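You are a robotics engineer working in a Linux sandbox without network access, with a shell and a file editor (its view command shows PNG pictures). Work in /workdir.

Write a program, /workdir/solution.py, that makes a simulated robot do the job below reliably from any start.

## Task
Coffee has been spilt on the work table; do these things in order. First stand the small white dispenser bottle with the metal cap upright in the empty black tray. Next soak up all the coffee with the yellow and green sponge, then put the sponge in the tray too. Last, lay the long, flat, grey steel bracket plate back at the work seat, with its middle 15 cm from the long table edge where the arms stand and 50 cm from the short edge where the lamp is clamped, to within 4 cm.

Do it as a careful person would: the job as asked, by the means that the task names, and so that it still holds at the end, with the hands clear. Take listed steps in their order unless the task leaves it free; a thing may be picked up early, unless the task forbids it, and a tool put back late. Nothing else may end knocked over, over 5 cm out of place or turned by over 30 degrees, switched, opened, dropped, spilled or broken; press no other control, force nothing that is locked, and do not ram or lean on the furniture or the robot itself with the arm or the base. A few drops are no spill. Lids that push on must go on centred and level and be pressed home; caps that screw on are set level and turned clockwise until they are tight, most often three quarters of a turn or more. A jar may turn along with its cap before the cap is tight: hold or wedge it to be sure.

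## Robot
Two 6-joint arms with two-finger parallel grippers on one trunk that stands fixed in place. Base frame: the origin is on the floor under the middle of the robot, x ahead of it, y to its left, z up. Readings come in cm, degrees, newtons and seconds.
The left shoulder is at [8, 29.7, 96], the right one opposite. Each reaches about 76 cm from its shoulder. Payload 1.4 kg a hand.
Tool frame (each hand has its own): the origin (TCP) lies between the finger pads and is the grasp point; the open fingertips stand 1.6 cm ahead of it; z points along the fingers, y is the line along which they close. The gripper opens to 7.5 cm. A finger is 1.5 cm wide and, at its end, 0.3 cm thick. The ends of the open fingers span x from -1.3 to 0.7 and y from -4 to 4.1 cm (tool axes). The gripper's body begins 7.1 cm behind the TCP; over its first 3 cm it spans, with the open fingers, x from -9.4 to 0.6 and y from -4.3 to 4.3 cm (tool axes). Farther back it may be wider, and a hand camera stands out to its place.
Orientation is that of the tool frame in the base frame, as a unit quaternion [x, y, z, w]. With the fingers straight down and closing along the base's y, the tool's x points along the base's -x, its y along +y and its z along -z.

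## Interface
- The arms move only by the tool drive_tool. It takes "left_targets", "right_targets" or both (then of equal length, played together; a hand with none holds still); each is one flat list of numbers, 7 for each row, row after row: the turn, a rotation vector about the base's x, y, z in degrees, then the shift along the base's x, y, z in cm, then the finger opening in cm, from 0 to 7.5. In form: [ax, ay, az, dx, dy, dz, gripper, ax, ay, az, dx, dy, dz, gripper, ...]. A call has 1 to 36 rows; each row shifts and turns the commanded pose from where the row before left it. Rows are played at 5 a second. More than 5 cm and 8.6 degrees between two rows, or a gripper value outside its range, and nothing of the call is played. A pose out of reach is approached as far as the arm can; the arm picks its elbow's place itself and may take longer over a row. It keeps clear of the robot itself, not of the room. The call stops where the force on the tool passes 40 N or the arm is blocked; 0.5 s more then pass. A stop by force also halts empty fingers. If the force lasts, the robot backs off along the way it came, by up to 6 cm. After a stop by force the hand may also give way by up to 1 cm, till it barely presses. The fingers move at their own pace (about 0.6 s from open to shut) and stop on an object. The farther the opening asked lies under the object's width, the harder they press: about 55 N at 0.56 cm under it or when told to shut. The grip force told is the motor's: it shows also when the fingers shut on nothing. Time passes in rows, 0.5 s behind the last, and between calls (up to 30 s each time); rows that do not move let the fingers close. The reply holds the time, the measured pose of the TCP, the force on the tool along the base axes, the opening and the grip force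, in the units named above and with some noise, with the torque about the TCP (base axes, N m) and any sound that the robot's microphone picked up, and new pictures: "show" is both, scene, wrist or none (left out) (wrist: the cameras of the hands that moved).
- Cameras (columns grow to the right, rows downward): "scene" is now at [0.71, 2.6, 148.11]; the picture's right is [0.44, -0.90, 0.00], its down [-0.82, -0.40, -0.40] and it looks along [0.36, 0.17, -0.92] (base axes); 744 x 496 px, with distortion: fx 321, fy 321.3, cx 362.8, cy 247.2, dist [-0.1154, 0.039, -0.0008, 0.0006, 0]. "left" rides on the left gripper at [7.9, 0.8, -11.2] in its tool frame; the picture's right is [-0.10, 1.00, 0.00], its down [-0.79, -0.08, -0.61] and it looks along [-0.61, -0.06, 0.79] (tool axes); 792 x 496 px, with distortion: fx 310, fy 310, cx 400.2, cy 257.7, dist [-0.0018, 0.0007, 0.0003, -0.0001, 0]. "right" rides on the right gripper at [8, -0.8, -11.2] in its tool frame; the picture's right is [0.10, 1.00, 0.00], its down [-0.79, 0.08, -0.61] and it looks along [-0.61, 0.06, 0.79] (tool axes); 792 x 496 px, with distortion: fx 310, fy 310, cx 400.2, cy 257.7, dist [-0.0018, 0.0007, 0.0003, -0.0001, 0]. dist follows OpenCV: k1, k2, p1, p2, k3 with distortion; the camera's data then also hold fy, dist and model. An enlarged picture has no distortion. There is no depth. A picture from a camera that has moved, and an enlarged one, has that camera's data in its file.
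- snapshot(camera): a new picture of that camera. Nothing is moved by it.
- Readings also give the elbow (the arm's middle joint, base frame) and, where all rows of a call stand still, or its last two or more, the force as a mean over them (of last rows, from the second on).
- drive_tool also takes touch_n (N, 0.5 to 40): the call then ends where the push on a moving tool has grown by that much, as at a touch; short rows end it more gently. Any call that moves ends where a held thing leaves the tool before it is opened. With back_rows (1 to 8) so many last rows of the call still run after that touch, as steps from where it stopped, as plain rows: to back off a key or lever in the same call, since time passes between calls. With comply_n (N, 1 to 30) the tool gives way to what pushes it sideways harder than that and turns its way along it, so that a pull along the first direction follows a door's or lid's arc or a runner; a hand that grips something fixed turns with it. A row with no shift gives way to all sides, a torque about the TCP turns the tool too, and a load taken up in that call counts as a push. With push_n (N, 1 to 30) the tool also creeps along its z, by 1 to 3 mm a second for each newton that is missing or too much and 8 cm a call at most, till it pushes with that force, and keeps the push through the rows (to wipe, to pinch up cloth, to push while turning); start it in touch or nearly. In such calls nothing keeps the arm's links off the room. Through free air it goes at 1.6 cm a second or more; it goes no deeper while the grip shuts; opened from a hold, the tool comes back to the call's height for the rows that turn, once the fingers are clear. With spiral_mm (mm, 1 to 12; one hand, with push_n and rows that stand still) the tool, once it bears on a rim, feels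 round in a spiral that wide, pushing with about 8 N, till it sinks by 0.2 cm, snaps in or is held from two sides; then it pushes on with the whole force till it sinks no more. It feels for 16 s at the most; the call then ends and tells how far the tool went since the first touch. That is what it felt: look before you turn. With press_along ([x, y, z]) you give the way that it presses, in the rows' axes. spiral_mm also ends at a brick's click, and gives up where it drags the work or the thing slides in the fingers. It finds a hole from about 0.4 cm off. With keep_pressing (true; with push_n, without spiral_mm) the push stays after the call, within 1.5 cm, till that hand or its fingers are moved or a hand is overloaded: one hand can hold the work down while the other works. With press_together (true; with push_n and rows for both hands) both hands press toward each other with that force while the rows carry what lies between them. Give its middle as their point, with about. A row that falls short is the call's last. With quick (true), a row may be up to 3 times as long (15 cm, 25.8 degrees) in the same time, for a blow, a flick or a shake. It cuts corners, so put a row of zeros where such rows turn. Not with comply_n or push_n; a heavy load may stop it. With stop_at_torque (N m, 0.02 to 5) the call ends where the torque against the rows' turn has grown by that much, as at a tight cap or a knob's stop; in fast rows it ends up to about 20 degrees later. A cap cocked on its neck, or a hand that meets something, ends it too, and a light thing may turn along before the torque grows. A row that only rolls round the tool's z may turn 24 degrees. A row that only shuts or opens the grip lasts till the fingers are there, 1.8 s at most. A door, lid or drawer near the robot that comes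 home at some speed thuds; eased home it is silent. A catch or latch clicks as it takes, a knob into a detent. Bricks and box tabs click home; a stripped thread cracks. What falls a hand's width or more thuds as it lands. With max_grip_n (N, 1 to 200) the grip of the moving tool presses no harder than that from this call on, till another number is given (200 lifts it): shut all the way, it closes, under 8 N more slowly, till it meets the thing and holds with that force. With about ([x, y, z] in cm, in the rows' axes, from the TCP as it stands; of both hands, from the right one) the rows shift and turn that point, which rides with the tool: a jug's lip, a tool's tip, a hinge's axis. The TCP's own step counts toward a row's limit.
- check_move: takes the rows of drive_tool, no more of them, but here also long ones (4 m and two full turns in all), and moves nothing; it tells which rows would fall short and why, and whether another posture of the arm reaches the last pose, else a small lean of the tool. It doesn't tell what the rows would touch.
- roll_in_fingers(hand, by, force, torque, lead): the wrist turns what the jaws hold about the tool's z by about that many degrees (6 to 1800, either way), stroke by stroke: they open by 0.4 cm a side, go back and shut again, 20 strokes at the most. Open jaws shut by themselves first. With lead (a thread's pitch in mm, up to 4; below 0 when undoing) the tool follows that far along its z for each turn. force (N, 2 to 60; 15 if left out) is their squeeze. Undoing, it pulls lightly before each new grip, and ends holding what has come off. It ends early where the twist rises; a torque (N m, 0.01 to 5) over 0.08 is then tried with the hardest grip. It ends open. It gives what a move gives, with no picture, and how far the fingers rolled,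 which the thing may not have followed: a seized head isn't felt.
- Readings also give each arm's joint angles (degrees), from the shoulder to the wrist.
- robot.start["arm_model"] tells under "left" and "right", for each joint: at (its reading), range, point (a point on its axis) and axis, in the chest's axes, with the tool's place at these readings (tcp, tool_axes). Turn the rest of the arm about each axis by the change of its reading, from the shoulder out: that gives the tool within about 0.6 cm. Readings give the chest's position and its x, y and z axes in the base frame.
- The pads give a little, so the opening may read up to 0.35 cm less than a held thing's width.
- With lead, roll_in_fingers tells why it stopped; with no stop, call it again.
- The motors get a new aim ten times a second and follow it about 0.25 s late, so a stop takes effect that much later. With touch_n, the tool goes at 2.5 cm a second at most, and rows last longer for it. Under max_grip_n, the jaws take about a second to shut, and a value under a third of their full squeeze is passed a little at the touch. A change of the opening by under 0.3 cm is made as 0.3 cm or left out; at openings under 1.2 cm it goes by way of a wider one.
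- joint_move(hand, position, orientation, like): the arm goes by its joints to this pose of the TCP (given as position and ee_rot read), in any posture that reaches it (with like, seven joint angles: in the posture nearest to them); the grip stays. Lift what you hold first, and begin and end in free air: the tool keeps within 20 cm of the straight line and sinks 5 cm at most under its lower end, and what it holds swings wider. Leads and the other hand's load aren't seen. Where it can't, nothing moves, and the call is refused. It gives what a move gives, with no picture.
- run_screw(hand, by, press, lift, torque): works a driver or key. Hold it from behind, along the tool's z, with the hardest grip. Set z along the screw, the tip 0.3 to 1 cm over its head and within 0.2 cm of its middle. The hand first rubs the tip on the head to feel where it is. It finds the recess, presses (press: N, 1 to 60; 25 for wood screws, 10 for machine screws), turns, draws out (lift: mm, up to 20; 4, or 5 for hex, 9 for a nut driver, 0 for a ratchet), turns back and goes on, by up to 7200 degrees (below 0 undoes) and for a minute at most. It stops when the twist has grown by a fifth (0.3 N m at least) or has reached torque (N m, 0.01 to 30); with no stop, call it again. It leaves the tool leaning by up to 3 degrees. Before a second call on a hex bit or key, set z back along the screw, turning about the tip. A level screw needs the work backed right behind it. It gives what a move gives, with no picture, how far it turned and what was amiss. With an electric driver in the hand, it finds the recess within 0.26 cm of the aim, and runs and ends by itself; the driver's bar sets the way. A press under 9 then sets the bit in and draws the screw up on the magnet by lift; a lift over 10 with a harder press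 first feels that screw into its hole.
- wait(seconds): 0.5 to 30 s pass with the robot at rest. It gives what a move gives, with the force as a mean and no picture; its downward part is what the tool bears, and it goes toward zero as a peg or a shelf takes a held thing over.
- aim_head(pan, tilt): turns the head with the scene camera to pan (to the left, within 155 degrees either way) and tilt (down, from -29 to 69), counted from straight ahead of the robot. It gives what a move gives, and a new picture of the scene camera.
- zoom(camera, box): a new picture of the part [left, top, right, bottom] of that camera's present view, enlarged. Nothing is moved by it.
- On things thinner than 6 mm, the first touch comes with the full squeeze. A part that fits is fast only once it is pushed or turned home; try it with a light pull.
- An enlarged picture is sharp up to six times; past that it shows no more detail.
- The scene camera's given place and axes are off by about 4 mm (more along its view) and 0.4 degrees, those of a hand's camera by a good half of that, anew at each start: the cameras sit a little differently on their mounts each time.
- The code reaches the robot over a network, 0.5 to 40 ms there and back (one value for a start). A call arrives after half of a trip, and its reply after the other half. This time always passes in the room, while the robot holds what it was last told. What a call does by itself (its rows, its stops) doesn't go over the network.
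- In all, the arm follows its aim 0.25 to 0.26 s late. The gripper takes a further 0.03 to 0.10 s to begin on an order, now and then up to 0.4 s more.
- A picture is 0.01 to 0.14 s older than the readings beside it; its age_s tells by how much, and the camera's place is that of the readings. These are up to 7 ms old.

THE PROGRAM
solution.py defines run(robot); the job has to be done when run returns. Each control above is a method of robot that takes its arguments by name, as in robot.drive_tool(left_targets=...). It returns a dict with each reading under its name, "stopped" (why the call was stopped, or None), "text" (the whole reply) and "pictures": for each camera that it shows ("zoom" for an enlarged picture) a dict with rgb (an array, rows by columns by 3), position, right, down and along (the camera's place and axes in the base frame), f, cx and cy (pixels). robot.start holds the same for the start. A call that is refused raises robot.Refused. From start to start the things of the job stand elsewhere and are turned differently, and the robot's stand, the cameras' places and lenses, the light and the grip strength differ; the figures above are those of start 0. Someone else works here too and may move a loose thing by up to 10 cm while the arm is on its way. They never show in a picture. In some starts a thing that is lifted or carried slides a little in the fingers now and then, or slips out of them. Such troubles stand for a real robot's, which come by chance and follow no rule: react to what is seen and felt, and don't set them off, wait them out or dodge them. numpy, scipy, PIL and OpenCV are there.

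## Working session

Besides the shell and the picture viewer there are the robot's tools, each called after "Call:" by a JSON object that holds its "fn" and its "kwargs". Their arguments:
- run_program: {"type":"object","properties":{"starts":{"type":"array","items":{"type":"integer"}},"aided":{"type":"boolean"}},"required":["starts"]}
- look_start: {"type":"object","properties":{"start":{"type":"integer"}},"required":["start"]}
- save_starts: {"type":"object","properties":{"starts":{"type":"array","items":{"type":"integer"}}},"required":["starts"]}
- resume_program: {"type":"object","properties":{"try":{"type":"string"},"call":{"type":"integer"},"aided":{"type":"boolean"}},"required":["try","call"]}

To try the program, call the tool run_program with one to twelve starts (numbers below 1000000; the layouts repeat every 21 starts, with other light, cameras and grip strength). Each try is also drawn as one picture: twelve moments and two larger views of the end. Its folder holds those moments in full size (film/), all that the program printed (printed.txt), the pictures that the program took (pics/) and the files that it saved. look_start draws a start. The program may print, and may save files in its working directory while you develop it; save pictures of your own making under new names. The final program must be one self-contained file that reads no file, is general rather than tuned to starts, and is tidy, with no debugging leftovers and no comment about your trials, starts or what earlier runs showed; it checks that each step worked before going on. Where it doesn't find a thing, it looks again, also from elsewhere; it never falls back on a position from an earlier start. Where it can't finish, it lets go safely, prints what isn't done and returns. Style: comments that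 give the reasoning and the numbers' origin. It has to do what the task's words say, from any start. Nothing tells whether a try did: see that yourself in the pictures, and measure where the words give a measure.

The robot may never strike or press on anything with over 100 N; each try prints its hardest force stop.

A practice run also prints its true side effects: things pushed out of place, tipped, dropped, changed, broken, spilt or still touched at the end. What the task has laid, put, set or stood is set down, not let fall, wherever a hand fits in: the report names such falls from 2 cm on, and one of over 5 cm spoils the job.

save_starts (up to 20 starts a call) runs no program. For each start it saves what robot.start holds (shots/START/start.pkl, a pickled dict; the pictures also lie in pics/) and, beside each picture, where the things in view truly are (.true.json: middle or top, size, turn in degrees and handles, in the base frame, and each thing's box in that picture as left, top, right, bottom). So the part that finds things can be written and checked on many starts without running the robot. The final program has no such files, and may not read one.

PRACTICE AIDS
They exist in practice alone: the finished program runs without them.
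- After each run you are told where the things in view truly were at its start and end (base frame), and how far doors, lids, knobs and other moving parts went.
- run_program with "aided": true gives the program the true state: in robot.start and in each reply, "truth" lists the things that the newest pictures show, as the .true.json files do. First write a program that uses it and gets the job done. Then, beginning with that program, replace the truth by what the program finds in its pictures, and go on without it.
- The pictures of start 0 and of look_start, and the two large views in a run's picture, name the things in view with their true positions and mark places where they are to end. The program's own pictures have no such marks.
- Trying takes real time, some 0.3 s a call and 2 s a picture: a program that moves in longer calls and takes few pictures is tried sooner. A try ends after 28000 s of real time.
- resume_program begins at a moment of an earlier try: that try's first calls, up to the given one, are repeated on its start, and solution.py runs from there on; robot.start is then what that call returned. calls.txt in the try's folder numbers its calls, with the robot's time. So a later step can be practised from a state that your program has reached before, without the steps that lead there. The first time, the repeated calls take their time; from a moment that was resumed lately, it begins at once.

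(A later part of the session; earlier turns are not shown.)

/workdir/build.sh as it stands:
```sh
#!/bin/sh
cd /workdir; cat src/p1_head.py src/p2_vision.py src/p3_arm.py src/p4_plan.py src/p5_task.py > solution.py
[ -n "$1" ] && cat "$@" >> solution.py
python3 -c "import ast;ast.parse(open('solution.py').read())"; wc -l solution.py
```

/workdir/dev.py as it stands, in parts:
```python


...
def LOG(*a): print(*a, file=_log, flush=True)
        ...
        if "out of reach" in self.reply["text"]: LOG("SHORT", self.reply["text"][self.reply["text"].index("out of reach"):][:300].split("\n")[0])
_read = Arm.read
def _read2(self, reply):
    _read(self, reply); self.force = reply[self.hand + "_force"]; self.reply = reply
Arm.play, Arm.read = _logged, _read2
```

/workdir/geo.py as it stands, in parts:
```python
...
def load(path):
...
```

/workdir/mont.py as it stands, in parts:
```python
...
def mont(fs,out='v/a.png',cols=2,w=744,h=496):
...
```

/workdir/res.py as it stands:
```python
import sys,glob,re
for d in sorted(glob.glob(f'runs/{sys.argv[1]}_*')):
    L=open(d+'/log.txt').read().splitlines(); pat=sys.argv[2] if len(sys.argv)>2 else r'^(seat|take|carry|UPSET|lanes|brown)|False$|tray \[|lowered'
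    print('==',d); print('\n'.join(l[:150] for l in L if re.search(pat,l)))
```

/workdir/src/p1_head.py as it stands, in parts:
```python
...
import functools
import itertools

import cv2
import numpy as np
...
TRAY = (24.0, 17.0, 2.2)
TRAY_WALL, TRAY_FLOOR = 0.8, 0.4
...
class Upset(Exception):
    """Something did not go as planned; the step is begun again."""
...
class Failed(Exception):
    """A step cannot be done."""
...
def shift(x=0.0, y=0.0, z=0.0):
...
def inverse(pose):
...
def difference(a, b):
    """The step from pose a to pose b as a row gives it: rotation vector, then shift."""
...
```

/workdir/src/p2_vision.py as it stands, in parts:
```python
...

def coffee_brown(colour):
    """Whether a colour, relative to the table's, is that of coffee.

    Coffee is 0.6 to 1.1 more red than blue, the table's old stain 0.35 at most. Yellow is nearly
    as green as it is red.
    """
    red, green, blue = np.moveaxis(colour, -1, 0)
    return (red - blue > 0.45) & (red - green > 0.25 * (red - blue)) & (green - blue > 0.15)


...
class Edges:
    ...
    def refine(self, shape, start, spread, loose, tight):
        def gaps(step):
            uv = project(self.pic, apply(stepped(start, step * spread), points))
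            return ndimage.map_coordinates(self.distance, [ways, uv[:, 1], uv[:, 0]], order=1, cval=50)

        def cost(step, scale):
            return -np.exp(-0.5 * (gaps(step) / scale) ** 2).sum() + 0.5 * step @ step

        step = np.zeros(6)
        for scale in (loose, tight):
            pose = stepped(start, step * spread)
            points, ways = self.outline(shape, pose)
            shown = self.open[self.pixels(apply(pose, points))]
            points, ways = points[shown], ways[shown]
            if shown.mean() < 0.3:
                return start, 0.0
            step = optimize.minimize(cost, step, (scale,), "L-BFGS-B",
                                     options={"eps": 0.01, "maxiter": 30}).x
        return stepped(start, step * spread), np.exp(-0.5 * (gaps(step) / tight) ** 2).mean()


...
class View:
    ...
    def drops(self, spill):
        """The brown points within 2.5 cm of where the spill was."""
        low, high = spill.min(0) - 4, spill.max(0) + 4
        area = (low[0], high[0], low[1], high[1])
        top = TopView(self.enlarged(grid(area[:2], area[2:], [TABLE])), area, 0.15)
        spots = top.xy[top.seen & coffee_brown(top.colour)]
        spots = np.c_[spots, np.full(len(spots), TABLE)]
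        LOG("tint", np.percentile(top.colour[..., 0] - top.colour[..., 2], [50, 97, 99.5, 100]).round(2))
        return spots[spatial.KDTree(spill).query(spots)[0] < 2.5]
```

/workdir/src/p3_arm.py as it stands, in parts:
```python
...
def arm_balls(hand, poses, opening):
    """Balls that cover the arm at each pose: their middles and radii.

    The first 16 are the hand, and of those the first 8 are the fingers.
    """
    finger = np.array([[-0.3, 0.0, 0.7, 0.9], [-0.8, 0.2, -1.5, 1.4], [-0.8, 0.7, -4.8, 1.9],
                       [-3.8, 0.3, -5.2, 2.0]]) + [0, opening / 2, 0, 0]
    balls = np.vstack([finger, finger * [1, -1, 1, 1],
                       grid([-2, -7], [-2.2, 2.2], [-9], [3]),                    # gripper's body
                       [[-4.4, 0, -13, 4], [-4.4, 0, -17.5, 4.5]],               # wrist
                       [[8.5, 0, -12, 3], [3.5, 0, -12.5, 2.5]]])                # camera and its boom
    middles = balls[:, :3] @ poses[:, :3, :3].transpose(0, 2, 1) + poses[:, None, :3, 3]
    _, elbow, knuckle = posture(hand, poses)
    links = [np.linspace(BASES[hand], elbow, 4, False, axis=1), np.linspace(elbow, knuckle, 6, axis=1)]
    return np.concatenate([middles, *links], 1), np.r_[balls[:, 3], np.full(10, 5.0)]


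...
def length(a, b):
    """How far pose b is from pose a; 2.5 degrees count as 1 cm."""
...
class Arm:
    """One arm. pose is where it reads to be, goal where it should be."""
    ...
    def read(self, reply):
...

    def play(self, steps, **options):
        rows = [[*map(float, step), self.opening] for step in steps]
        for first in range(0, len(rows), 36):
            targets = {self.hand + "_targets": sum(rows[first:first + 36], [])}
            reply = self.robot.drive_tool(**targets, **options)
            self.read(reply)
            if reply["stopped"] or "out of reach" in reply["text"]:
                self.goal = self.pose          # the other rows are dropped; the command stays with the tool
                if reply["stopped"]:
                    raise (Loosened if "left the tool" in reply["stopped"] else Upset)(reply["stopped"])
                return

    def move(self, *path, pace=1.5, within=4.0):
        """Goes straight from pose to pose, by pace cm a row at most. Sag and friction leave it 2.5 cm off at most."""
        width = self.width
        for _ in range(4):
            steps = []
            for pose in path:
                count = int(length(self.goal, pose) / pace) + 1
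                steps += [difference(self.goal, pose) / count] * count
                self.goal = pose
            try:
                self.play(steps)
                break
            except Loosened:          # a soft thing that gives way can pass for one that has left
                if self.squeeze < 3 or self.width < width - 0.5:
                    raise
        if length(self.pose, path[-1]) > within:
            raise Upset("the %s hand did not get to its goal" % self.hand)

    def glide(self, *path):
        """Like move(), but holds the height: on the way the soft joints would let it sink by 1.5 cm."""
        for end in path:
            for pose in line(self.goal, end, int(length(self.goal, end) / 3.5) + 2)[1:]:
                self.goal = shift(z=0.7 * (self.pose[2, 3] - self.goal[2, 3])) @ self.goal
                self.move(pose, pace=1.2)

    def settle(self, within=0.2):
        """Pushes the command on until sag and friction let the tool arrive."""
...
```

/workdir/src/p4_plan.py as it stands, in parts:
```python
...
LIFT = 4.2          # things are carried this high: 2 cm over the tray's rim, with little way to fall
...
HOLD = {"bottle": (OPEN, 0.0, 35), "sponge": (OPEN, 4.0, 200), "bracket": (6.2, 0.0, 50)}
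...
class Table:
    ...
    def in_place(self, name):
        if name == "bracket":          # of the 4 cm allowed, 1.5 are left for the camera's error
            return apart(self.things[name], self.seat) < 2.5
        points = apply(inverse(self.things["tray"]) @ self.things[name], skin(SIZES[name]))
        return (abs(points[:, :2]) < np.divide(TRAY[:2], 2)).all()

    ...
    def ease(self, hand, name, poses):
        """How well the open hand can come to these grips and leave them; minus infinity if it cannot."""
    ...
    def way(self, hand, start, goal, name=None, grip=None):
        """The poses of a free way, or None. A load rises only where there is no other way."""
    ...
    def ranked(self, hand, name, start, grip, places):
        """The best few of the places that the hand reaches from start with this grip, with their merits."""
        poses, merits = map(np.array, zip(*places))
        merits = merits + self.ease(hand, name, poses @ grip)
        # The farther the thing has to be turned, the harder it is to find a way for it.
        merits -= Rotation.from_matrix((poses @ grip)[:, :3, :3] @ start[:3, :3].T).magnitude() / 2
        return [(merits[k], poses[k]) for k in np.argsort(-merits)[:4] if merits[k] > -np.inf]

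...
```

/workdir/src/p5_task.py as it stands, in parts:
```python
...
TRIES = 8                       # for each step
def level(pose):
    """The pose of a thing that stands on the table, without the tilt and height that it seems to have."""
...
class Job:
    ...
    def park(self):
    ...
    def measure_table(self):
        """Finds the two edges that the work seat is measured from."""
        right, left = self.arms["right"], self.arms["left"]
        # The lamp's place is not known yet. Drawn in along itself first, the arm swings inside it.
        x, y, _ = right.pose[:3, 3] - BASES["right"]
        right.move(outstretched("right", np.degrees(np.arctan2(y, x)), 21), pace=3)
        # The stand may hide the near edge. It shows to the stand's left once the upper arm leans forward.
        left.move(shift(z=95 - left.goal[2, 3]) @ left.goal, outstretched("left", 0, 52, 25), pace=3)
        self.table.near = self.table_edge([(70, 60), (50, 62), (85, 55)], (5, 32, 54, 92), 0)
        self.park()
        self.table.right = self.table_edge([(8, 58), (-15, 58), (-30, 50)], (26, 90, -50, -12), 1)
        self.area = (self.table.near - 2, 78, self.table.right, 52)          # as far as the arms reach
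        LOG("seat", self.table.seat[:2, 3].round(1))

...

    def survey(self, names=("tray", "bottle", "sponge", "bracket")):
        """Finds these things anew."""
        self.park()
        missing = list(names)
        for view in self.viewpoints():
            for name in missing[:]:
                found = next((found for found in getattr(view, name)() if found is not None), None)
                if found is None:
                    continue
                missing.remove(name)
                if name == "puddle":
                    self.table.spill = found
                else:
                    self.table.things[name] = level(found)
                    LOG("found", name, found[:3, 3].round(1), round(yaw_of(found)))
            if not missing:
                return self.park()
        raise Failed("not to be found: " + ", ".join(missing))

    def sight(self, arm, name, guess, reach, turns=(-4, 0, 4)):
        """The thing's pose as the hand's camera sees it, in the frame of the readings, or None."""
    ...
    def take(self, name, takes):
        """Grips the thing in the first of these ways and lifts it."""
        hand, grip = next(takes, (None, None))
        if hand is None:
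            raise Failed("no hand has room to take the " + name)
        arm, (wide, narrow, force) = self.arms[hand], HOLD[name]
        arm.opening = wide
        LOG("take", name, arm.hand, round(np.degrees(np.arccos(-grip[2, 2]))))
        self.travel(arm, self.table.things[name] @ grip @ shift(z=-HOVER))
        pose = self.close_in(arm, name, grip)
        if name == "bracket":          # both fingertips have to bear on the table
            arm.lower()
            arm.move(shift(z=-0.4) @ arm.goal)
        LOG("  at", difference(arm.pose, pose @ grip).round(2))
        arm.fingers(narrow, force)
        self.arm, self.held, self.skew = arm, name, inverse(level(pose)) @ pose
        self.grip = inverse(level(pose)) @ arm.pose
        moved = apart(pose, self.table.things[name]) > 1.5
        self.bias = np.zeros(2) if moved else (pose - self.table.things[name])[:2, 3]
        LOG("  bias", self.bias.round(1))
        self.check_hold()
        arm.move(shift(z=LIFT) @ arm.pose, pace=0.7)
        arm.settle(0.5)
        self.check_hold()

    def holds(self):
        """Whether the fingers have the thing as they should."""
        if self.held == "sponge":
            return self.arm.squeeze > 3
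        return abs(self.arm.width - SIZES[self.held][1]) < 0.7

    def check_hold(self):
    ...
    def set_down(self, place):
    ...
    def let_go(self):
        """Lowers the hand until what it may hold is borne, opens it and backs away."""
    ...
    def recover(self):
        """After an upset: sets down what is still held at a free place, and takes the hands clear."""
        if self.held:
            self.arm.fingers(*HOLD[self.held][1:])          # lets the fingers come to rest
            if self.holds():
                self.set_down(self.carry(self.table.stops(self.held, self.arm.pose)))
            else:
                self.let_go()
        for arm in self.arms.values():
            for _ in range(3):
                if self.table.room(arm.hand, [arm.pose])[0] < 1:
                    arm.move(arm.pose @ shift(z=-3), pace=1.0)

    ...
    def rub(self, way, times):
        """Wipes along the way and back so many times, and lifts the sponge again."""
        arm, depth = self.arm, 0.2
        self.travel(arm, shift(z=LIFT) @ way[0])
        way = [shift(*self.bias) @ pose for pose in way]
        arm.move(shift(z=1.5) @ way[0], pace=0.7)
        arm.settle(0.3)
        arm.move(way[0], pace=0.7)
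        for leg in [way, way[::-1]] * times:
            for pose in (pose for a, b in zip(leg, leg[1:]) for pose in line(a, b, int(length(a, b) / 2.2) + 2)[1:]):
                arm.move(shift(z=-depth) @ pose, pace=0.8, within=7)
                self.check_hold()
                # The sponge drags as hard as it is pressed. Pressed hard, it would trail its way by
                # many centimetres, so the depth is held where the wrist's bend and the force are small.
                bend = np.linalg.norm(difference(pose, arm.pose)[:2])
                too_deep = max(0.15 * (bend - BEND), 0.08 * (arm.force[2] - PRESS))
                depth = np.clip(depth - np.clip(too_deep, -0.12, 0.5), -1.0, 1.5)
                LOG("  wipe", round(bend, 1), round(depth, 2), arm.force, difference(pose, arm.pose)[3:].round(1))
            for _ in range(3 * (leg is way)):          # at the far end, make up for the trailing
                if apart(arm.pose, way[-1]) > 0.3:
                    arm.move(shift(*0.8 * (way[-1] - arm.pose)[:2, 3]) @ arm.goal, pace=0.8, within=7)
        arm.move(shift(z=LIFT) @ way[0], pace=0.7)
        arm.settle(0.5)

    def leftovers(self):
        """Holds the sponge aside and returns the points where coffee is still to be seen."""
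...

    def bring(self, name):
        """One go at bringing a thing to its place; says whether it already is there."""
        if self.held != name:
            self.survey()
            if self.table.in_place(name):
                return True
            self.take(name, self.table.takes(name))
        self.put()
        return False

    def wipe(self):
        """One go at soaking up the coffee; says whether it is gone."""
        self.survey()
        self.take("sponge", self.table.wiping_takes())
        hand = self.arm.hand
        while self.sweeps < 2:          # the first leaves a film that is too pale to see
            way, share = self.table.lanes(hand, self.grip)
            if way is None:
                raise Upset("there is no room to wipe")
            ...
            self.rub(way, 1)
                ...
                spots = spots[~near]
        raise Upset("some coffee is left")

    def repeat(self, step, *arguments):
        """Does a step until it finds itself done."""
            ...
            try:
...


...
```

Call:
{"fn": "run_program", "kwargs": {"starts": [18,7,15,5], "aided": true}}

```text
start 18: the program ran to its end; ended at 375 s after 338 calls; force stops 0; side effects: none; picture: runs/015_start18/film.png
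truly, at the start (base frame, cm): alcohol dispenser middle [39.0, -1.0, 79.6], turned 175.0 degrees; parts tray top [51.7, 15.1, 75.4], turned -168.0 degrees; sponge middle [49.4, 36.7, 76.6]; steel bracket middle [25.4, 1.0, 75.1], turned -132.0 degrees; stained table front top [30.0, 17.0, 75.0], turned -90.0 degrees; pliers middle [34.9, 47.8, 75.8], turned -178.0 degrees; keyboard flat lead middle [36.7, 59.6, 77.7], turned to -0.1 degrees (shut -25.0, open 150.0); lamp switch middle [47.5, -23.6, 78.2], turned to 12.0 degrees (shut -12.0, open 12.0); keyboard flat lead end middle [42.0, 61.4, 78.3], turned to -0.0 degrees (shut -25.0, open 150.0); small screwdriver middle [61.1, 60.5, 76.7], turned 84.0 degrees; black parts tray middle [51.7, 15.1, 76.1], turned -168.0 degrees; tweezers arm middle [57.1, 65.4, 76.1], turned to -0.0 degrees (shut 0.0, open 3.0); big flat screwdriver middle [36.3, 76.0, 77.0], turned 65.0 degrees; steel tweezers middle [57.0, 64.9, 75.6], turned -94.0 degrees; steel pry tool middle [50.4, 70.6, 75.4], turned -92.0 degrees; laptop top case middle [37.1, 74.0, 75.6], turned -90.0 degrees
truly, at the end (base frame, cm): alcohol dispenser middle [57.7, 18.9, 80.0], turned -167.0 degrees; parts tray top [51.7, 15.1, 75.4], turned -168.0 degrees; sponge middle [48.3, 14.6, 77.0]; steel bracket middle [33.6, 21.3, 75.1], turned 150.0 degrees; stained table front top [30.0, 17.0, 75.0], turned -90.0 degrees; keyboard flat lead middle [36.7, 59.6, 77.7], turned to -0.1 degrees (shut -25.0, open 150.0); keyboard flat lead end middle [42.0, 61.4, 78.3], turned to -0.0 degrees (shut -25.0, open 150.0); big flat screwdriver middle [36.3, 76.0, 77.0], turned 65.0 degrees; pliers middle [34.9, 47.8, 75.8], turned -178.0 degrees; laptop top case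 middle [37.1, 74.0, 75.6], turned -90.0 degrees; new laptop keyboard middle [40.2, 74.3, 75.6], turned -90.0 degrees; steel pry tool middle [50.4, 70.6, 75.4], turned -92.0 degrees; silicone repair mat middle [45.7, 73.3, 75.4], turned -90.0 degrees; tweezers arm middle [57.1, 65.4, 76.1], turned to -0.0 degrees (shut 0.0, open 3.0); steel tweezers middle [57.0, 64.9, 75.6], turned -94.0 degrees; plastic chip middle [54.5, 71.6, 75.3], turned -82.0 degrees
truly, parts that move: keyboard flat lead turns from -25 (shut) to 150 (open) degrees: -0.1 at the start, -0.1 to -0.1 on the way, -0.1 at the end; lamp switch turns from -12 (shut) to 12 (open) degrees: 12 at the start, 12 to 12 on the way, 12 at the end; keyboard flat lead end turns from -25 (shut) to 150 (open) degrees: -0 at the start, -0 to -0 on the way, -0 at the end; tweezers arm turns from 0 (shut) to 3 (open) degrees: -0 at the start, -0 to -0 on the way, -0 at the end; kitchen scale tare button slides from 0 (shut) to 2 (open) mm: -0 at the start, -0 to -0 on the way, -0 at the end

start 7: the program ran to its end; ended at 352 s after 318 calls; force stops 0; side effects: none; picture: runs/015_start7/film.png
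truly, at the start (base frame, cm): alcohol dispenser middle [46.9, -26.9, 79.6], turned 6.0 degrees; parts tray top [53.7, -4.5, 75.4], turned 97.0 degrees; sponge middle [38.8, 18.5, 76.6]; steel bracket middle [36.5, -6.0, 75.1], turned -148.0 degrees; stained table front top [25.0, 7.0, 75.0], turned -90.0 degrees; lamp switch middle [42.5, -33.6, 78.2], turned to 12.0 degrees (shut -12.0, open 12.0); pliers middle [29.9, 37.8, 75.8], turned -178.0 degrees; black parts tray middle [53.7, -4.5, 76.1], turned 97.0 degrees; insulating tape middle [69.2, 12.0, 75.9], turned -90.0 degrees; torch middle [71.2, 0.0, 77.2], turned -90.0 degrees
truly, at the end (base frame, cm): alcohol dispenser middle [52.3, -9.5, 80.0], turned 100.0 degrees; parts tray top [53.5, -3.3, 75.4], turned 97.0 degrees; sponge middle [53.0, 0.7, 77.0]; steel bracket middle [29.8, 12.6, 75.1], turned -151.0 degrees; stained table front top [25.0, 7.0, 75.0], turned -90.0 degrees; keyboard flat lead end middle [37.0, 51.4, 78.3], turned to -0.0 degrees (shut -25.0, open 150.0); big flat screwdriver middle [31.3, 66.0, 77.0], turned 65.0 degrees; keyboard flat lead middle [31.7, 49.6, 77.7], turned to -0.1 degrees (shut -25.0, open 150.0); new laptop keyboard middle [35.2, 64.3, 75.6], turned -90.0 degrees; laptop top case middle [32.1, 64.0, 75.6], turned -90.0 degrees; silicone repair mat middle [40.7, 63.3, 75.4], turned -90.0 degrees; steel pry tool middle [45.4, 60.6, 75.4], turned -92.0 degrees; black plastic strip middle [47.2, 66.8, 75.7], turned -106.0 degrees; tweezers arm middle [52.0, 55.4, 76.1], turned to -0.0 degrees (shut 0.0, open 3.0); steel tweezers middle [52.0, 54.9, 75.6], turned -94.0 degrees; grey plastic strip middle [53.2, 65.8, 75.6], turned -97.0 degrees
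truly, parts that move: lamp switch turns from -12 (shut) to 12 (open) degrees: 12 at the start, 12 to 12 on the way, 12 at the end; tweezers arm turns from 0 (shut) to 3 (open) degrees: -0 at the start, -0 to -0 on the way, -0 at the end; keyboard flat lead end turns from -25 (shut) to 150 (open) degrees: -0 at the start, -0 to -0 on the way, -0 at the end; keyboard flat lead turns from -25 (shut) to 150 (open) degrees: -0.1 at the start, -0.1 to -0.1 on the way, -0.1 at the end

start 15: the program ran to its end; ended at 397 s after 375 calls; force stops 0; side effects: none; picture: runs/015_start15/film.png
truly, at the start (base frame, cm): alcohol dispenser middle [43.3, -13.1, 79.6], turned 13.0 degrees; parts tray top [50.3, 7.4, 75.4], turned -2.0 degrees; sponge middle [37.1, 36.3, 76.6]; steel bracket middle [26.6, -16.8, 75.1], turned -174.0 degrees; stained table front top [30.0, 17.0, 75.0], turned -90.0 degrees; pliers middle [34.9, 47.8, 75.8], turned -178.0 degrees; lamp switch middle [47.5, -23.6, 78.2], turned to 12.0 degrees (shut -12.0, open 12.0); black parts tray middle [50.3, 7.4, 76.1], turned -2.0 degrees; keyboard flat lead middle [36.7, 59.6, 77.7], turned to -0.1 degrees (shut -25.0, open 150.0); keyboard flat lead end middle [42.0, 61.4, 78.3], turned to -0.0 degrees (shut -25.0, open 150.0); insulating tape middle [70.0, 26.1, 75.9], turned -90.0 degrees
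truly, at the end (base frame, cm): alcohol dispenser middle [55.8, 6.4, 80.0], turned 92.0 degrees; parts tray top [49.8, 7.4, 75.4], turned -2.0 degrees; sponge middle [44.5, 6.4, 77.0]; steel bracket middle [34.7, 20.0, 75.1], turned 170.0 degrees; stained table front top [30.0, 17.0, 75.0], turned -90.0 degrees; keyboard flat lead middle [36.7, 59.6, 77.7], turned to -0.1 degrees (shut -25.0, open 150.0); keyboard flat lead end middle [42.0, 61.4, 78.3], turned to -0.0 degrees (shut -25.0, open 150.0); big flat screwdriver middle [36.3, 76.0, 77.0], turned 65.0 degrees; pliers middle [34.9, 47.8, 75.8], turned -178.0 degrees; laptop top case middle [37.1, 74.0, 75.6], turned -90.0 degrees; new laptop keyboard middle [40.2, 74.3, 75.6], turned -90.0 degrees; steel pry tool middle [50.4, 70.6, 75.4], turned -92.0 degrees; silicone repair mat middle [45.7, 73.3, 75.4], turned -90.0 degrees; tweezers arm middle [57.1, 65.4, 76.1], turned to -0.0 degrees (shut 0.0, open 3.0); plastic chip middle [54.5, 71.6, 75.3], turned -82.0 degrees; steel tweezers middle [57.0, 64.9, 75.6], turned -94.0 degrees
truly, parts that move: lamp switch turns from -12 (shut) to 12 (open) degrees: 12 at the start, 12 to 12 on the way, 12 at the end; keyboard flat lead turns from -25 (shut) to 150 (open) degrees: -0.1 at the start, -0.1 to -0.1 on the way, -0.1 at the end; keyboard flat lead end turns from -25 (shut) to 150 (open) degrees: -0 at the start, -0 to -0 on the way, -0 at the end; tweezers arm turns from 0 (shut) to 3 (open) degrees: -0 at the start, -0 to -0 on the way, -0 at the end

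start 5: the program ran to its end; ended at 418 s after 377 calls; force stops 0; side effects: none; picture: runs/015_start5/film.png
truly, at the start (base frame, cm): alcohol dispenser middle [54.7, -24.9, 79.6], turned -117.0 degrees; parts tray top [44.3, -3.4, 75.4], turned -159.0 degrees; sponge middle [54.0, 23.7, 76.6]; steel bracket middle [27.4, -22.0, 75.1], turned -89.0 degrees; stained table front top [25.0, 12.0, 75.0], turned -90.0 degrees; black parts tray middle [44.3, -3.4, 76.1], turned -159.0 degrees; lamp switch middle [42.5, -28.6, 78.2], turned to 12.0 degrees (shut -12.0, open 12.0); pliers middle [29.9, 42.8, 75.8], turned -178.0 degrees; insulating tape middle [65.0, 12.2, 75.9], turned -90.0 degrees; torch middle [67.0, 0.2, 77.2], turned -90.0 degrees; small screwdriver middle [56.1, 55.5, 76.7], turned 84.0 degrees
truly, at the end (base frame, cm): alcohol dispenser middle [48.1, -2.1, 80.0], turned -71.0 degrees; parts tray top [44.3, -3.4, 75.4], turned -159.0 degrees; sponge middle [39.5, -4.1, 77.0]; steel bracket middle [30.0, 15.2, 75.1], turned -133.0 degrees; stained table front top [25.0, 12.0, 75.0], turned -90.0 degrees; keyboard flat lead end middle [37.0, 56.4, 78.3], turned to -0.0 degrees (shut -25.0, open 150.0); keyboard flat lead middle [31.7, 54.6, 77.7], turned to -0.1 degrees (shut -25.0, open 150.0); big flat screwdriver middle [31.3, 71.0, 77.0], turned 65.0 degrees; new laptop keyboard middle [35.2, 69.3, 75.6], turned -90.0 degrees; laptop top case middle [32.1, 69.0, 75.6], turned -90.0 degrees; steel pry tool middle [45.4, 65.6, 75.4], turned -92.0 degrees; silicone repair mat middle [40.7, 68.3, 75.4], turned -90.0 degrees; black plastic strip middle [47.2, 71.8, 75.7], turned -106.0 degrees; tweezers arm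 middle [52.0, 60.4, 76.1], turned to -0.0 degrees (shut 0.0, open 3.0); pliers middle [29.9, 42.8, 75.8], turned -178.0 degrees; steel tweezers middle [52.0, 59.9, 75.6], turned -94.0 degrees
truly, parts that move: lamp switch turns from -12 (shut) to 12 (open) degrees: 12 at the start, 12 to 12 on the way, 12 at the end; tweezers arm turns from 0 (shut) to 3 (open) degrees: -0 at the start, -0 to -0 on the way, -0 at the end; keyboard flat lead end turns from -25 (shut) to 150 (open) degrees: -0 at the start, -0 to -0 on the way, -0 at the end; keyboard flat lead turns from -25 (shut) to 150 (open) degrees: -0.1 at the start, -0.1 to -0.1 on the way, -0.1 at the end
Beginning the step again: the tray is no longer to be seen
```

```bash
cd /workdir && cp solution.py v/sol015.py; python3 res.py 015 '^(take|UPSET|lanes|brown|SHORT|dab|tint|carry (bot|bra))|False$|tray \[|lowered|bias' | grep -v "^found" | cut -c1-110 | awk '{printf "%s | ", $0} /^==/{printf "\n"} END{print ""}' | sed 's/== /\n== /g'; grep -B8 "UPSET the tray" runs/015_start5/log.txt | cut -c1-120
```

```text
== runs/015_start15 | 
take bottle left 30 |   bias [0.7 0.9] | carry bottle [56.1  6.8 75.4] 88 |   tray [ 0.1  0.  -0.8 -0.  -0.2  0.1] |   sight None False |   lowered 75.44 | take sponge left 0 |   bias [-0.  -0.3] | lanes 27 0.943 -15 | lanes 27 0.943 -15 | tint [0.   0.16 0.26 0.78] | brown 10 [[36.9, 15.1], [37.1, 15.3], [37.2, 15.3], [37.4, 15.3]] | dab [33.7 14.3] -120 [-3.8  3.2] | tint [0.01 0.16 0.26 0.31] | brown 0 [] |   tray [ 0.   0.  -0.5 -0.1 -0.2  0.1] |   lowered 75.04 | take bracket left 20 |   bias [0. 0.] | carry bracket [34.6 20.4 75. ] -100 |   sight None False |   lowered 74.5 | 
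== runs/015_start18 | 
take bottle left 25 |   bias [-0.3 -0.7] | carry bottle [57.4 18.7 75.4] 12 |   tray [ 0.  -0.  -0.5 -0.  -0.1 -0.5] |   lowered 75.86 | take sponge left 10 |   bias [0.2 0.5] | lanes 21 0.844 165 | SHORT out of reach, approached as far as the arm can: row 1 (row 1: the arm would meet the robot's body; short | SHORT out of reach, approached as far as the arm can: row 1 (row 1: the arm would meet the robot's body; short | SHORT out of reach, approached as far as the arm can: row 1 (row 1: the arm would meet the robot's body; short | SHORT out of reach, approached as far as the arm can: row 1 (row 1: the arm would meet the robot's body; short | SHORT out of reach, approached as far as the arm can: row 1 (row 1: the arm would meet the robot's body; short | lanes 21 0.844 165 | SHORT out of reach, approached as far as the arm can: row 1 (row 1: the arm would meet the robot's body; short | SHORT out of reach, approached as far as the arm can: row 1 (row 1: the arm would meet the robot's body; short | SHORT out of reach, approached as far as the arm can: row 1 (row 1: the arm would meet the robot's body; short | SHORT out of reach, approached as far as the arm can: row 1 (row 1: the arm would meet the robot's body; short | SHORT out of reach, approached as far as the arm can: row 1 (row 1: the arm would meet the robot's body; short | tint [0.   0.16 0.26 0.51] | brown 3 [[38.0, 15.3], [38.0, 15.4], [38.0, 15.6]] | dab [34.  14.9] -165 [-3.8 -3.2] | tint [0.01 0.16 0.26 0.3 ] | brown 0 [] |   tray [ 0.   0.  -0.2  0.1 -0.1 -0.7] |   lowered 75.75 | take bracket left 0 |   bias [-0.8 -0.7] | carry bracket [33.5 20.5 75. ] -120 |   lowered 74.8 | 
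== runs/015_start5 | 
take bottle right 40 |   bias [ 0.5 -0.7] |   sight None False | carry bottle [49.5 -0.9 75.4] 111 |   tray [ 0.4 -0.2 -0.3 -0.1 -0.1 -0.2] |   lowered 74.64 | take sponge left 30 |   bias [ 0.2 -0.6] | lanes 22 0.997 -120 | lanes 22 0.997 -120 | tint [0.04 0.16 0.27 0.32] | brown 0 [] | UPSET the tray is no longer to be seen |   lowered 74.33 | take sponge left 30 |   bias [-0.2 -1. ] |   tray [ 0.1 -0.   0.  -0.2 -0.2 -0.2] |   lowered 75.57 | take bracket right 0 |   bias [-0.1 -0.2] | carry bracket [29.3 16.2 75. ] -40 |   lowered 76.03 | 
== runs/015_start7 | 
take bottle right 20 |   bias [ 0.9 -1.2] | carry bottle [52.5 -9.9 75.4] 97 |   tray [-0.1  0.5 -0.3 -0.3  0.  -0.2] |   lowered 75.73 | take sponge right 40 |   bias [0.4 1.1] | lanes 25 0.996 135 | lanes 25 0.996 135 | tint [0.   0.16 0.28 0.31] | brown 0 [] |   tray [ 0.   0.  -0.7 -0.5 -0.  -0. ] |   lowered 75.39 | take bracket left 10 |   bias [0. 0.] | carry bracket [29.4 11.4 75. ] -60 |   lowered 74.83 | 
    . l 3 [35.7  9.4 81.8] [ 0.1  0.6 -0.1  0.2  0.2  0.1] 4.12 [-1.7, 2.4, 0.4]
    . l 3 [35.3  6.2 81.7] [ 0.3  0.7 -0.2  0.3  0.2  0. ] 4.12 [-2.2, 3.0, 0.0]
    . l 3 [36.5  3.5 81.8] [ 0.1  0.6 -0.2  0.3  0.2  0.1] 4.12 [-2.5, 4.1, 0.2]
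    . l 3 [37.5  0.7 81.8] [ 0.   1.1 -0.2  0.3  0.2  0.1] 4.12 [-2.9, 3.5, 0.2]
    . l 3 [38.7 -2.1 81.9] [-0.3  0.8 -0.1  0.3  0.1  0.1] 4.12 [2.0, -0.1, 0.0]
    . l 3 [39.9 -4.8 81.8] [-0.4  0.8  0.   0.4  0.1 -0. ] 4.12 [-5.2, 8.3, -0.2]
  fit tray scene 0.0
  fit tray scene 0.0
UPSET the tray is no longer to be seen
```

```bash
cd /workdir; grep "found tray" runs/015_start7/log.txt | tr '\n' ' '; grep -B2 -m2 SHORT runs/015_start18/log.txt | cut -c1-200; python3 - <<'E'
import glob,json
from mont import mont
def big(d,lo,hi):
    return [f for f in sorted(glob.glob(f'runs/{d}/pics/*zoom.png')) if json.load(open(f[:-4]+'.json'))['position'][2]>140 and lo<json.load(open(f[:-4]+'.json'))['f']<hi]
a=big('015_start5',900,1400); b=big('015_start7',900,1400); print(a,b)
mont(a[:3]+b[:2]+['runs/015_start7/film/'+sorted(x.split('/')[-1] for x in glob.glob('runs/015_start7/film/*'))[-1]],cols=3,w=450,h=300)
E
```

```text
found tray [54.2 -3.7 74.6] 97 found tray [54.2 -3.7 74.6] 97 found tray [54.2 -3.7 74.6] 97 found tray [54.  -2.4 74.6] 97 found tray [54.  -2.4 74.6] 97 found tray [54.  -2.4 74.6] 97   wipe 3.2 0.66 [-0.1, 4.9, 5.9] [ 0.7  1.4 -0.5]
    . l 3 [28.2 16.7 77. ] [0. 0. 0. 0. 0. 0.] 4.11 [0.2, 4.3, 7.0]
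SHORT out of reach, approached as far as the arm can: row 1 (row 1: the arm would meet the robot's body; short by 0.6 cm and 0.0 degrees)
  wipe 3.2 0.66 [0.2, 4.3, 7.0] [ 1.2  3.3 -0.5]
    . l 4 [28.2 16.7 77. ] [0. 0. 0. 0. 0. 0.] 4.11 [-0.5, 4.7, 6.0]
SHORT out of reach, approached as far as the arm can: row 1 (row 1: the arm would meet the robot's body; short by 0.7 cm and 0.0 degrees)
[] ['runs/015_start7/pics/043_zoom.png', 'runs/015_start7/pics/282_zoom.png']
```

View /workdir/v/a.png

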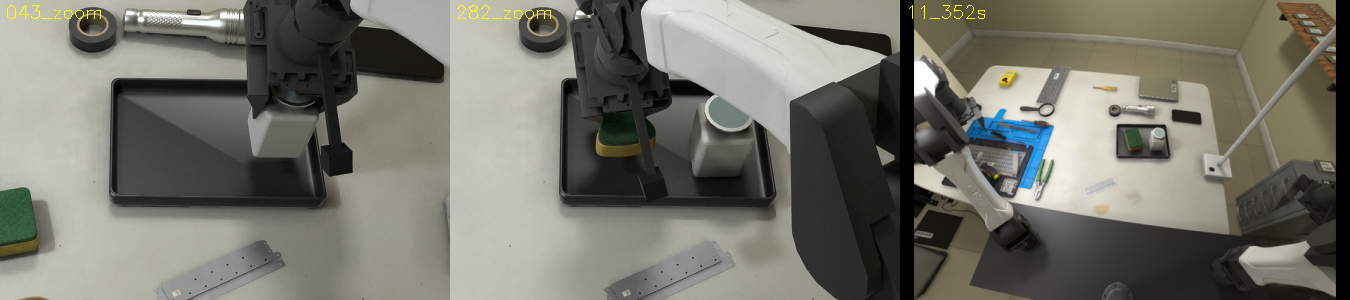

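```bash
cd /workdir && cat > ed.py <<'E'
def sub(f,a,b):
    s=open(f).read(); assert s.count(a)==1,(f,a,s.count(a)); open(f,'w').write(s.replace(a,b))
def between(f,a,b,new):
    s=open(f).read(); i=s.index(a); j=s.index(b,i) if b else len(s); open(f,'w').write(s[:i]+new+s[j:])
H,V,A,P,T=('src/%s.py'%n for n in ('p1_head','p2_vision','p3_arm','p4_plan','p5_task'))
E
python3 - <<'E'
from ed import *
sub(H,"import itertools\n","import itertools\nimport re\n")
sub(A,"[[8.5, 0, -12, 3], [3.5, 0, -12.5, 2.5]]])                # camera","[[8.2, 0, -11.4, 3.2], [3.5, 0, -12.5, 2.5]]])           # camera")
between(A,"    def play(self","    def glide(",'''    def play(self, steps, **options):
        for first in range(0, len(steps), 36):
            rows = steps[first:first + 36]
            targets = [float(number) for step in rows for number in (*step, self.opening)]
            reply = self.robot.drive_tool(**{self.hand + "_targets": targets}, **options)
            self.read(reply)
            if reply["stopped"]:
                self.goal = self.pose          # a stop leaves the command where the tool is
                raise (Loosened if "left the tool" in reply["stopped"] else Upset)(reply["stopped"])
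            short = re.search(r"out of reach.*?row (\\d+)", reply["text"])          # such a row ends the call
            self.goal = functools.reduce(stepped, rows[:int(short[1]) - 1] if short else rows, self.goal)
            if short:
                break

    def move(self, *path, pace=1.5, within=4.0):
        """Goes straight from pose to pose, by pace cm a row at most. Sag and friction leave it up to 2.5 cm off."""
        width = self.width
        for _ in range(4):
            steps = []
            for a, b in zip((self.goal, *path), path):
                count = int(length(a, b) / pace) + 1
                steps += [difference(a, b) / count] * count
            try:
                self.play(steps)
                break
            except Loosened:          # a soft thing that gives way can pass for one that has left
                if self.squeeze < 3 or self.width < width - 0.5:
                    raise
        if length(self.pose, path[-1]) > within:
            raise Upset("the %s hand did not get to its goal" % self.hand)

''')
sub(V,"if shown.mean() < 0.3:","if shown.mean() < 0.15:")
sub(P,"< np.divide(TRAY[:2], 2)).all()","< np.divide(TRAY[:2], 2) - TRAY_WALL / 2).all()")
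sub(P,'''        poses, merits = map(np.array, zip(*places))
        merits = merits + self.ease(hand, name, poses @ grip)''','''        if not places:
            return []
        poses, merits = map(np.array, zip(*places))
        merits = merits + self.ease(hand, name, poses @ grip)''')
between(T,"    def survey(self","        self.park()\n        missing",'''    def survey(self, needed, others=("tray", "bottle", "sponge", "bracket")):
        """Finds the needed things anew, and the others as far as they are to be seen."""
''')
sub(T,"missing = list(names)","missing = list(dict.fromkeys([*needed, *others]))")
sub(T,'''                return self.park()
        raise Failed("not to be found: " + ", ".join(missing))
''','''                return self.park()
        if set(needed) & set(missing):
            raise Failed("not to be found: " + ", ".join(missing))
''')
sub(T,'''        self.check_hold()
        arm.move(shift(z=LIFT) @ arm.pose, pace=0.7)
        arm.settle(0.5)
        self.check_hold()
''','''        self.check_hold()
        self.lift()

    def lift(self):
        """Brings what is held to the height at which it is carried."""
        thing = self.arm.goal @ inverse(self.grip)
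        self.arm.move(shift(z=LIFT) @ level(thing) @ self.grip, pace=0.7)
        self.arm.settle(0.5)
        self.check_hold()
''')
sub(T,'''        arm.move(shift(z=LIFT) @ way[0], pace=0.7)
        arm.settle(0.5)

    def leftovers''','''        self.lift()

    def leftovers''')
sub(T,'''            if self.holds():
                self.set_down(''','''            if self.holds():
                self.lift()
                self.set_down(''')
sub(T,'''            self.survey()
            if self.table.in_place(name):''','''            self.survey([name, "tray"])
            if self.table.in_place(name):''')
sub(T,'''        self.survey()
        self.take("sponge"''','''        self.survey(["sponge", "tray"])
        self.take("sponge"''')
sub(T,'''        raise Upset("some coffee is left")
''','''        if len(self.leftovers()) * DROP_CELL ** 2 > 1.5:          # cm²: more than a few drops
            raise Upset("some coffee is left")
        return True
''')
sub(V,"area, 0.15)","area, DROP_CELL)")
sub(V,"def coffee_brown(","DROP_CELL = 0.15          # drops are searched on a grid this fine\n\n\ndef coffee_brown(")
between(T,"    def repeat(self",None,'''    def check(self):
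        """One go at righting whatever has left its place since; says whether all is in place."""
        self.survey(["tray", *HOLD])
        wrong = [name for name in HOLD if not self.table.in_place(name)]
        return not wrong or self.bring(wrong[0]) and False

    def repeat(self, step):
        """Does a step until it finds itself done."""
        upset = False
        for _ in range(TRIES):
            try:
                if upset:
                    self.recover()
                    upset = False
                if step():
                    return
            except Upset as reason:
                print("Beginning the step again:", reason)
                LOG("UPSET", reason)
                upset = True
        raise Failed("it went wrong too often")

    def give_up(self):
        """Sets down what is held, if need be right where it is, and takes the hands clear."""
        for action in (self.recover, lambda: self.held and self.let_go(), self.park):
            try:
                action()
            except (Upset, self.robot.Refused) as reason:
                print("While letting go:", reason)


def run(robot):
    job = Job(robot)
    steps = {"finding the work seat, the lamp and the coffee": job.get_bearings,
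             "standing the bottle in the tray": lambda: job.bring("bottle"),
             "soaking up the coffee": job.wipe,
             "putting the sponge in the tray": lambda: job.bring("sponge"),
             "laying the bracket at the work seat": lambda: job.bring("bracket"),
             "checking that all has stayed in place": job.check}
    for number, step in enumerate(steps.values()):
        try:
            job.repeat(step)
        except (Failed, robot.Refused) as reason:
            job.give_up()
            print("Stopped: %s. Not done: %s." % (reason, "; ".join(list(steps)[number:])))
            return
    print("The job is done.")
''')
sub(T,'''        return not wrong or self.bring(wrong[0]) and False
''','''        if wrong:
            self.bring(wrong[0])
        return not wrong
''')
sub(T,'''    def bring(self, name):''','''    def get_bearings(self):
        """Finds what stays where it is: the table's edges, the lamp and the coffee."""
        self.measure_table()
        self.survey(["lamp", "puddle"], ())
        return True

    def bring(self, name):''')
s=open('dev.py').read()
s=s[:s.index('_read = Arm.read')]+'''_read = Arm.read
def _read2(self, reply):
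    _read(self, reply); self.reply = reply
Arm.play, Arm.read = _logged, _read2
'''
open('dev.py','w').write(s)
E
./build.sh dev.py; cat > sm.sh <<'E'
#!/bin/sh
python3 res.py $1 "${2:-^(take|UPSET|lanes|brown|SHORT|dab)|False$}" | sed 's/^SHORT.*/SHORT/; s/  */ /g' | cut -c1-90 | uniq | awk '{printf "%s | ", $0} END{print ""}' | sed 's/== runs\//\n/g'
E
chmod +x sm.sh
```

```text
1384 solution.py
```

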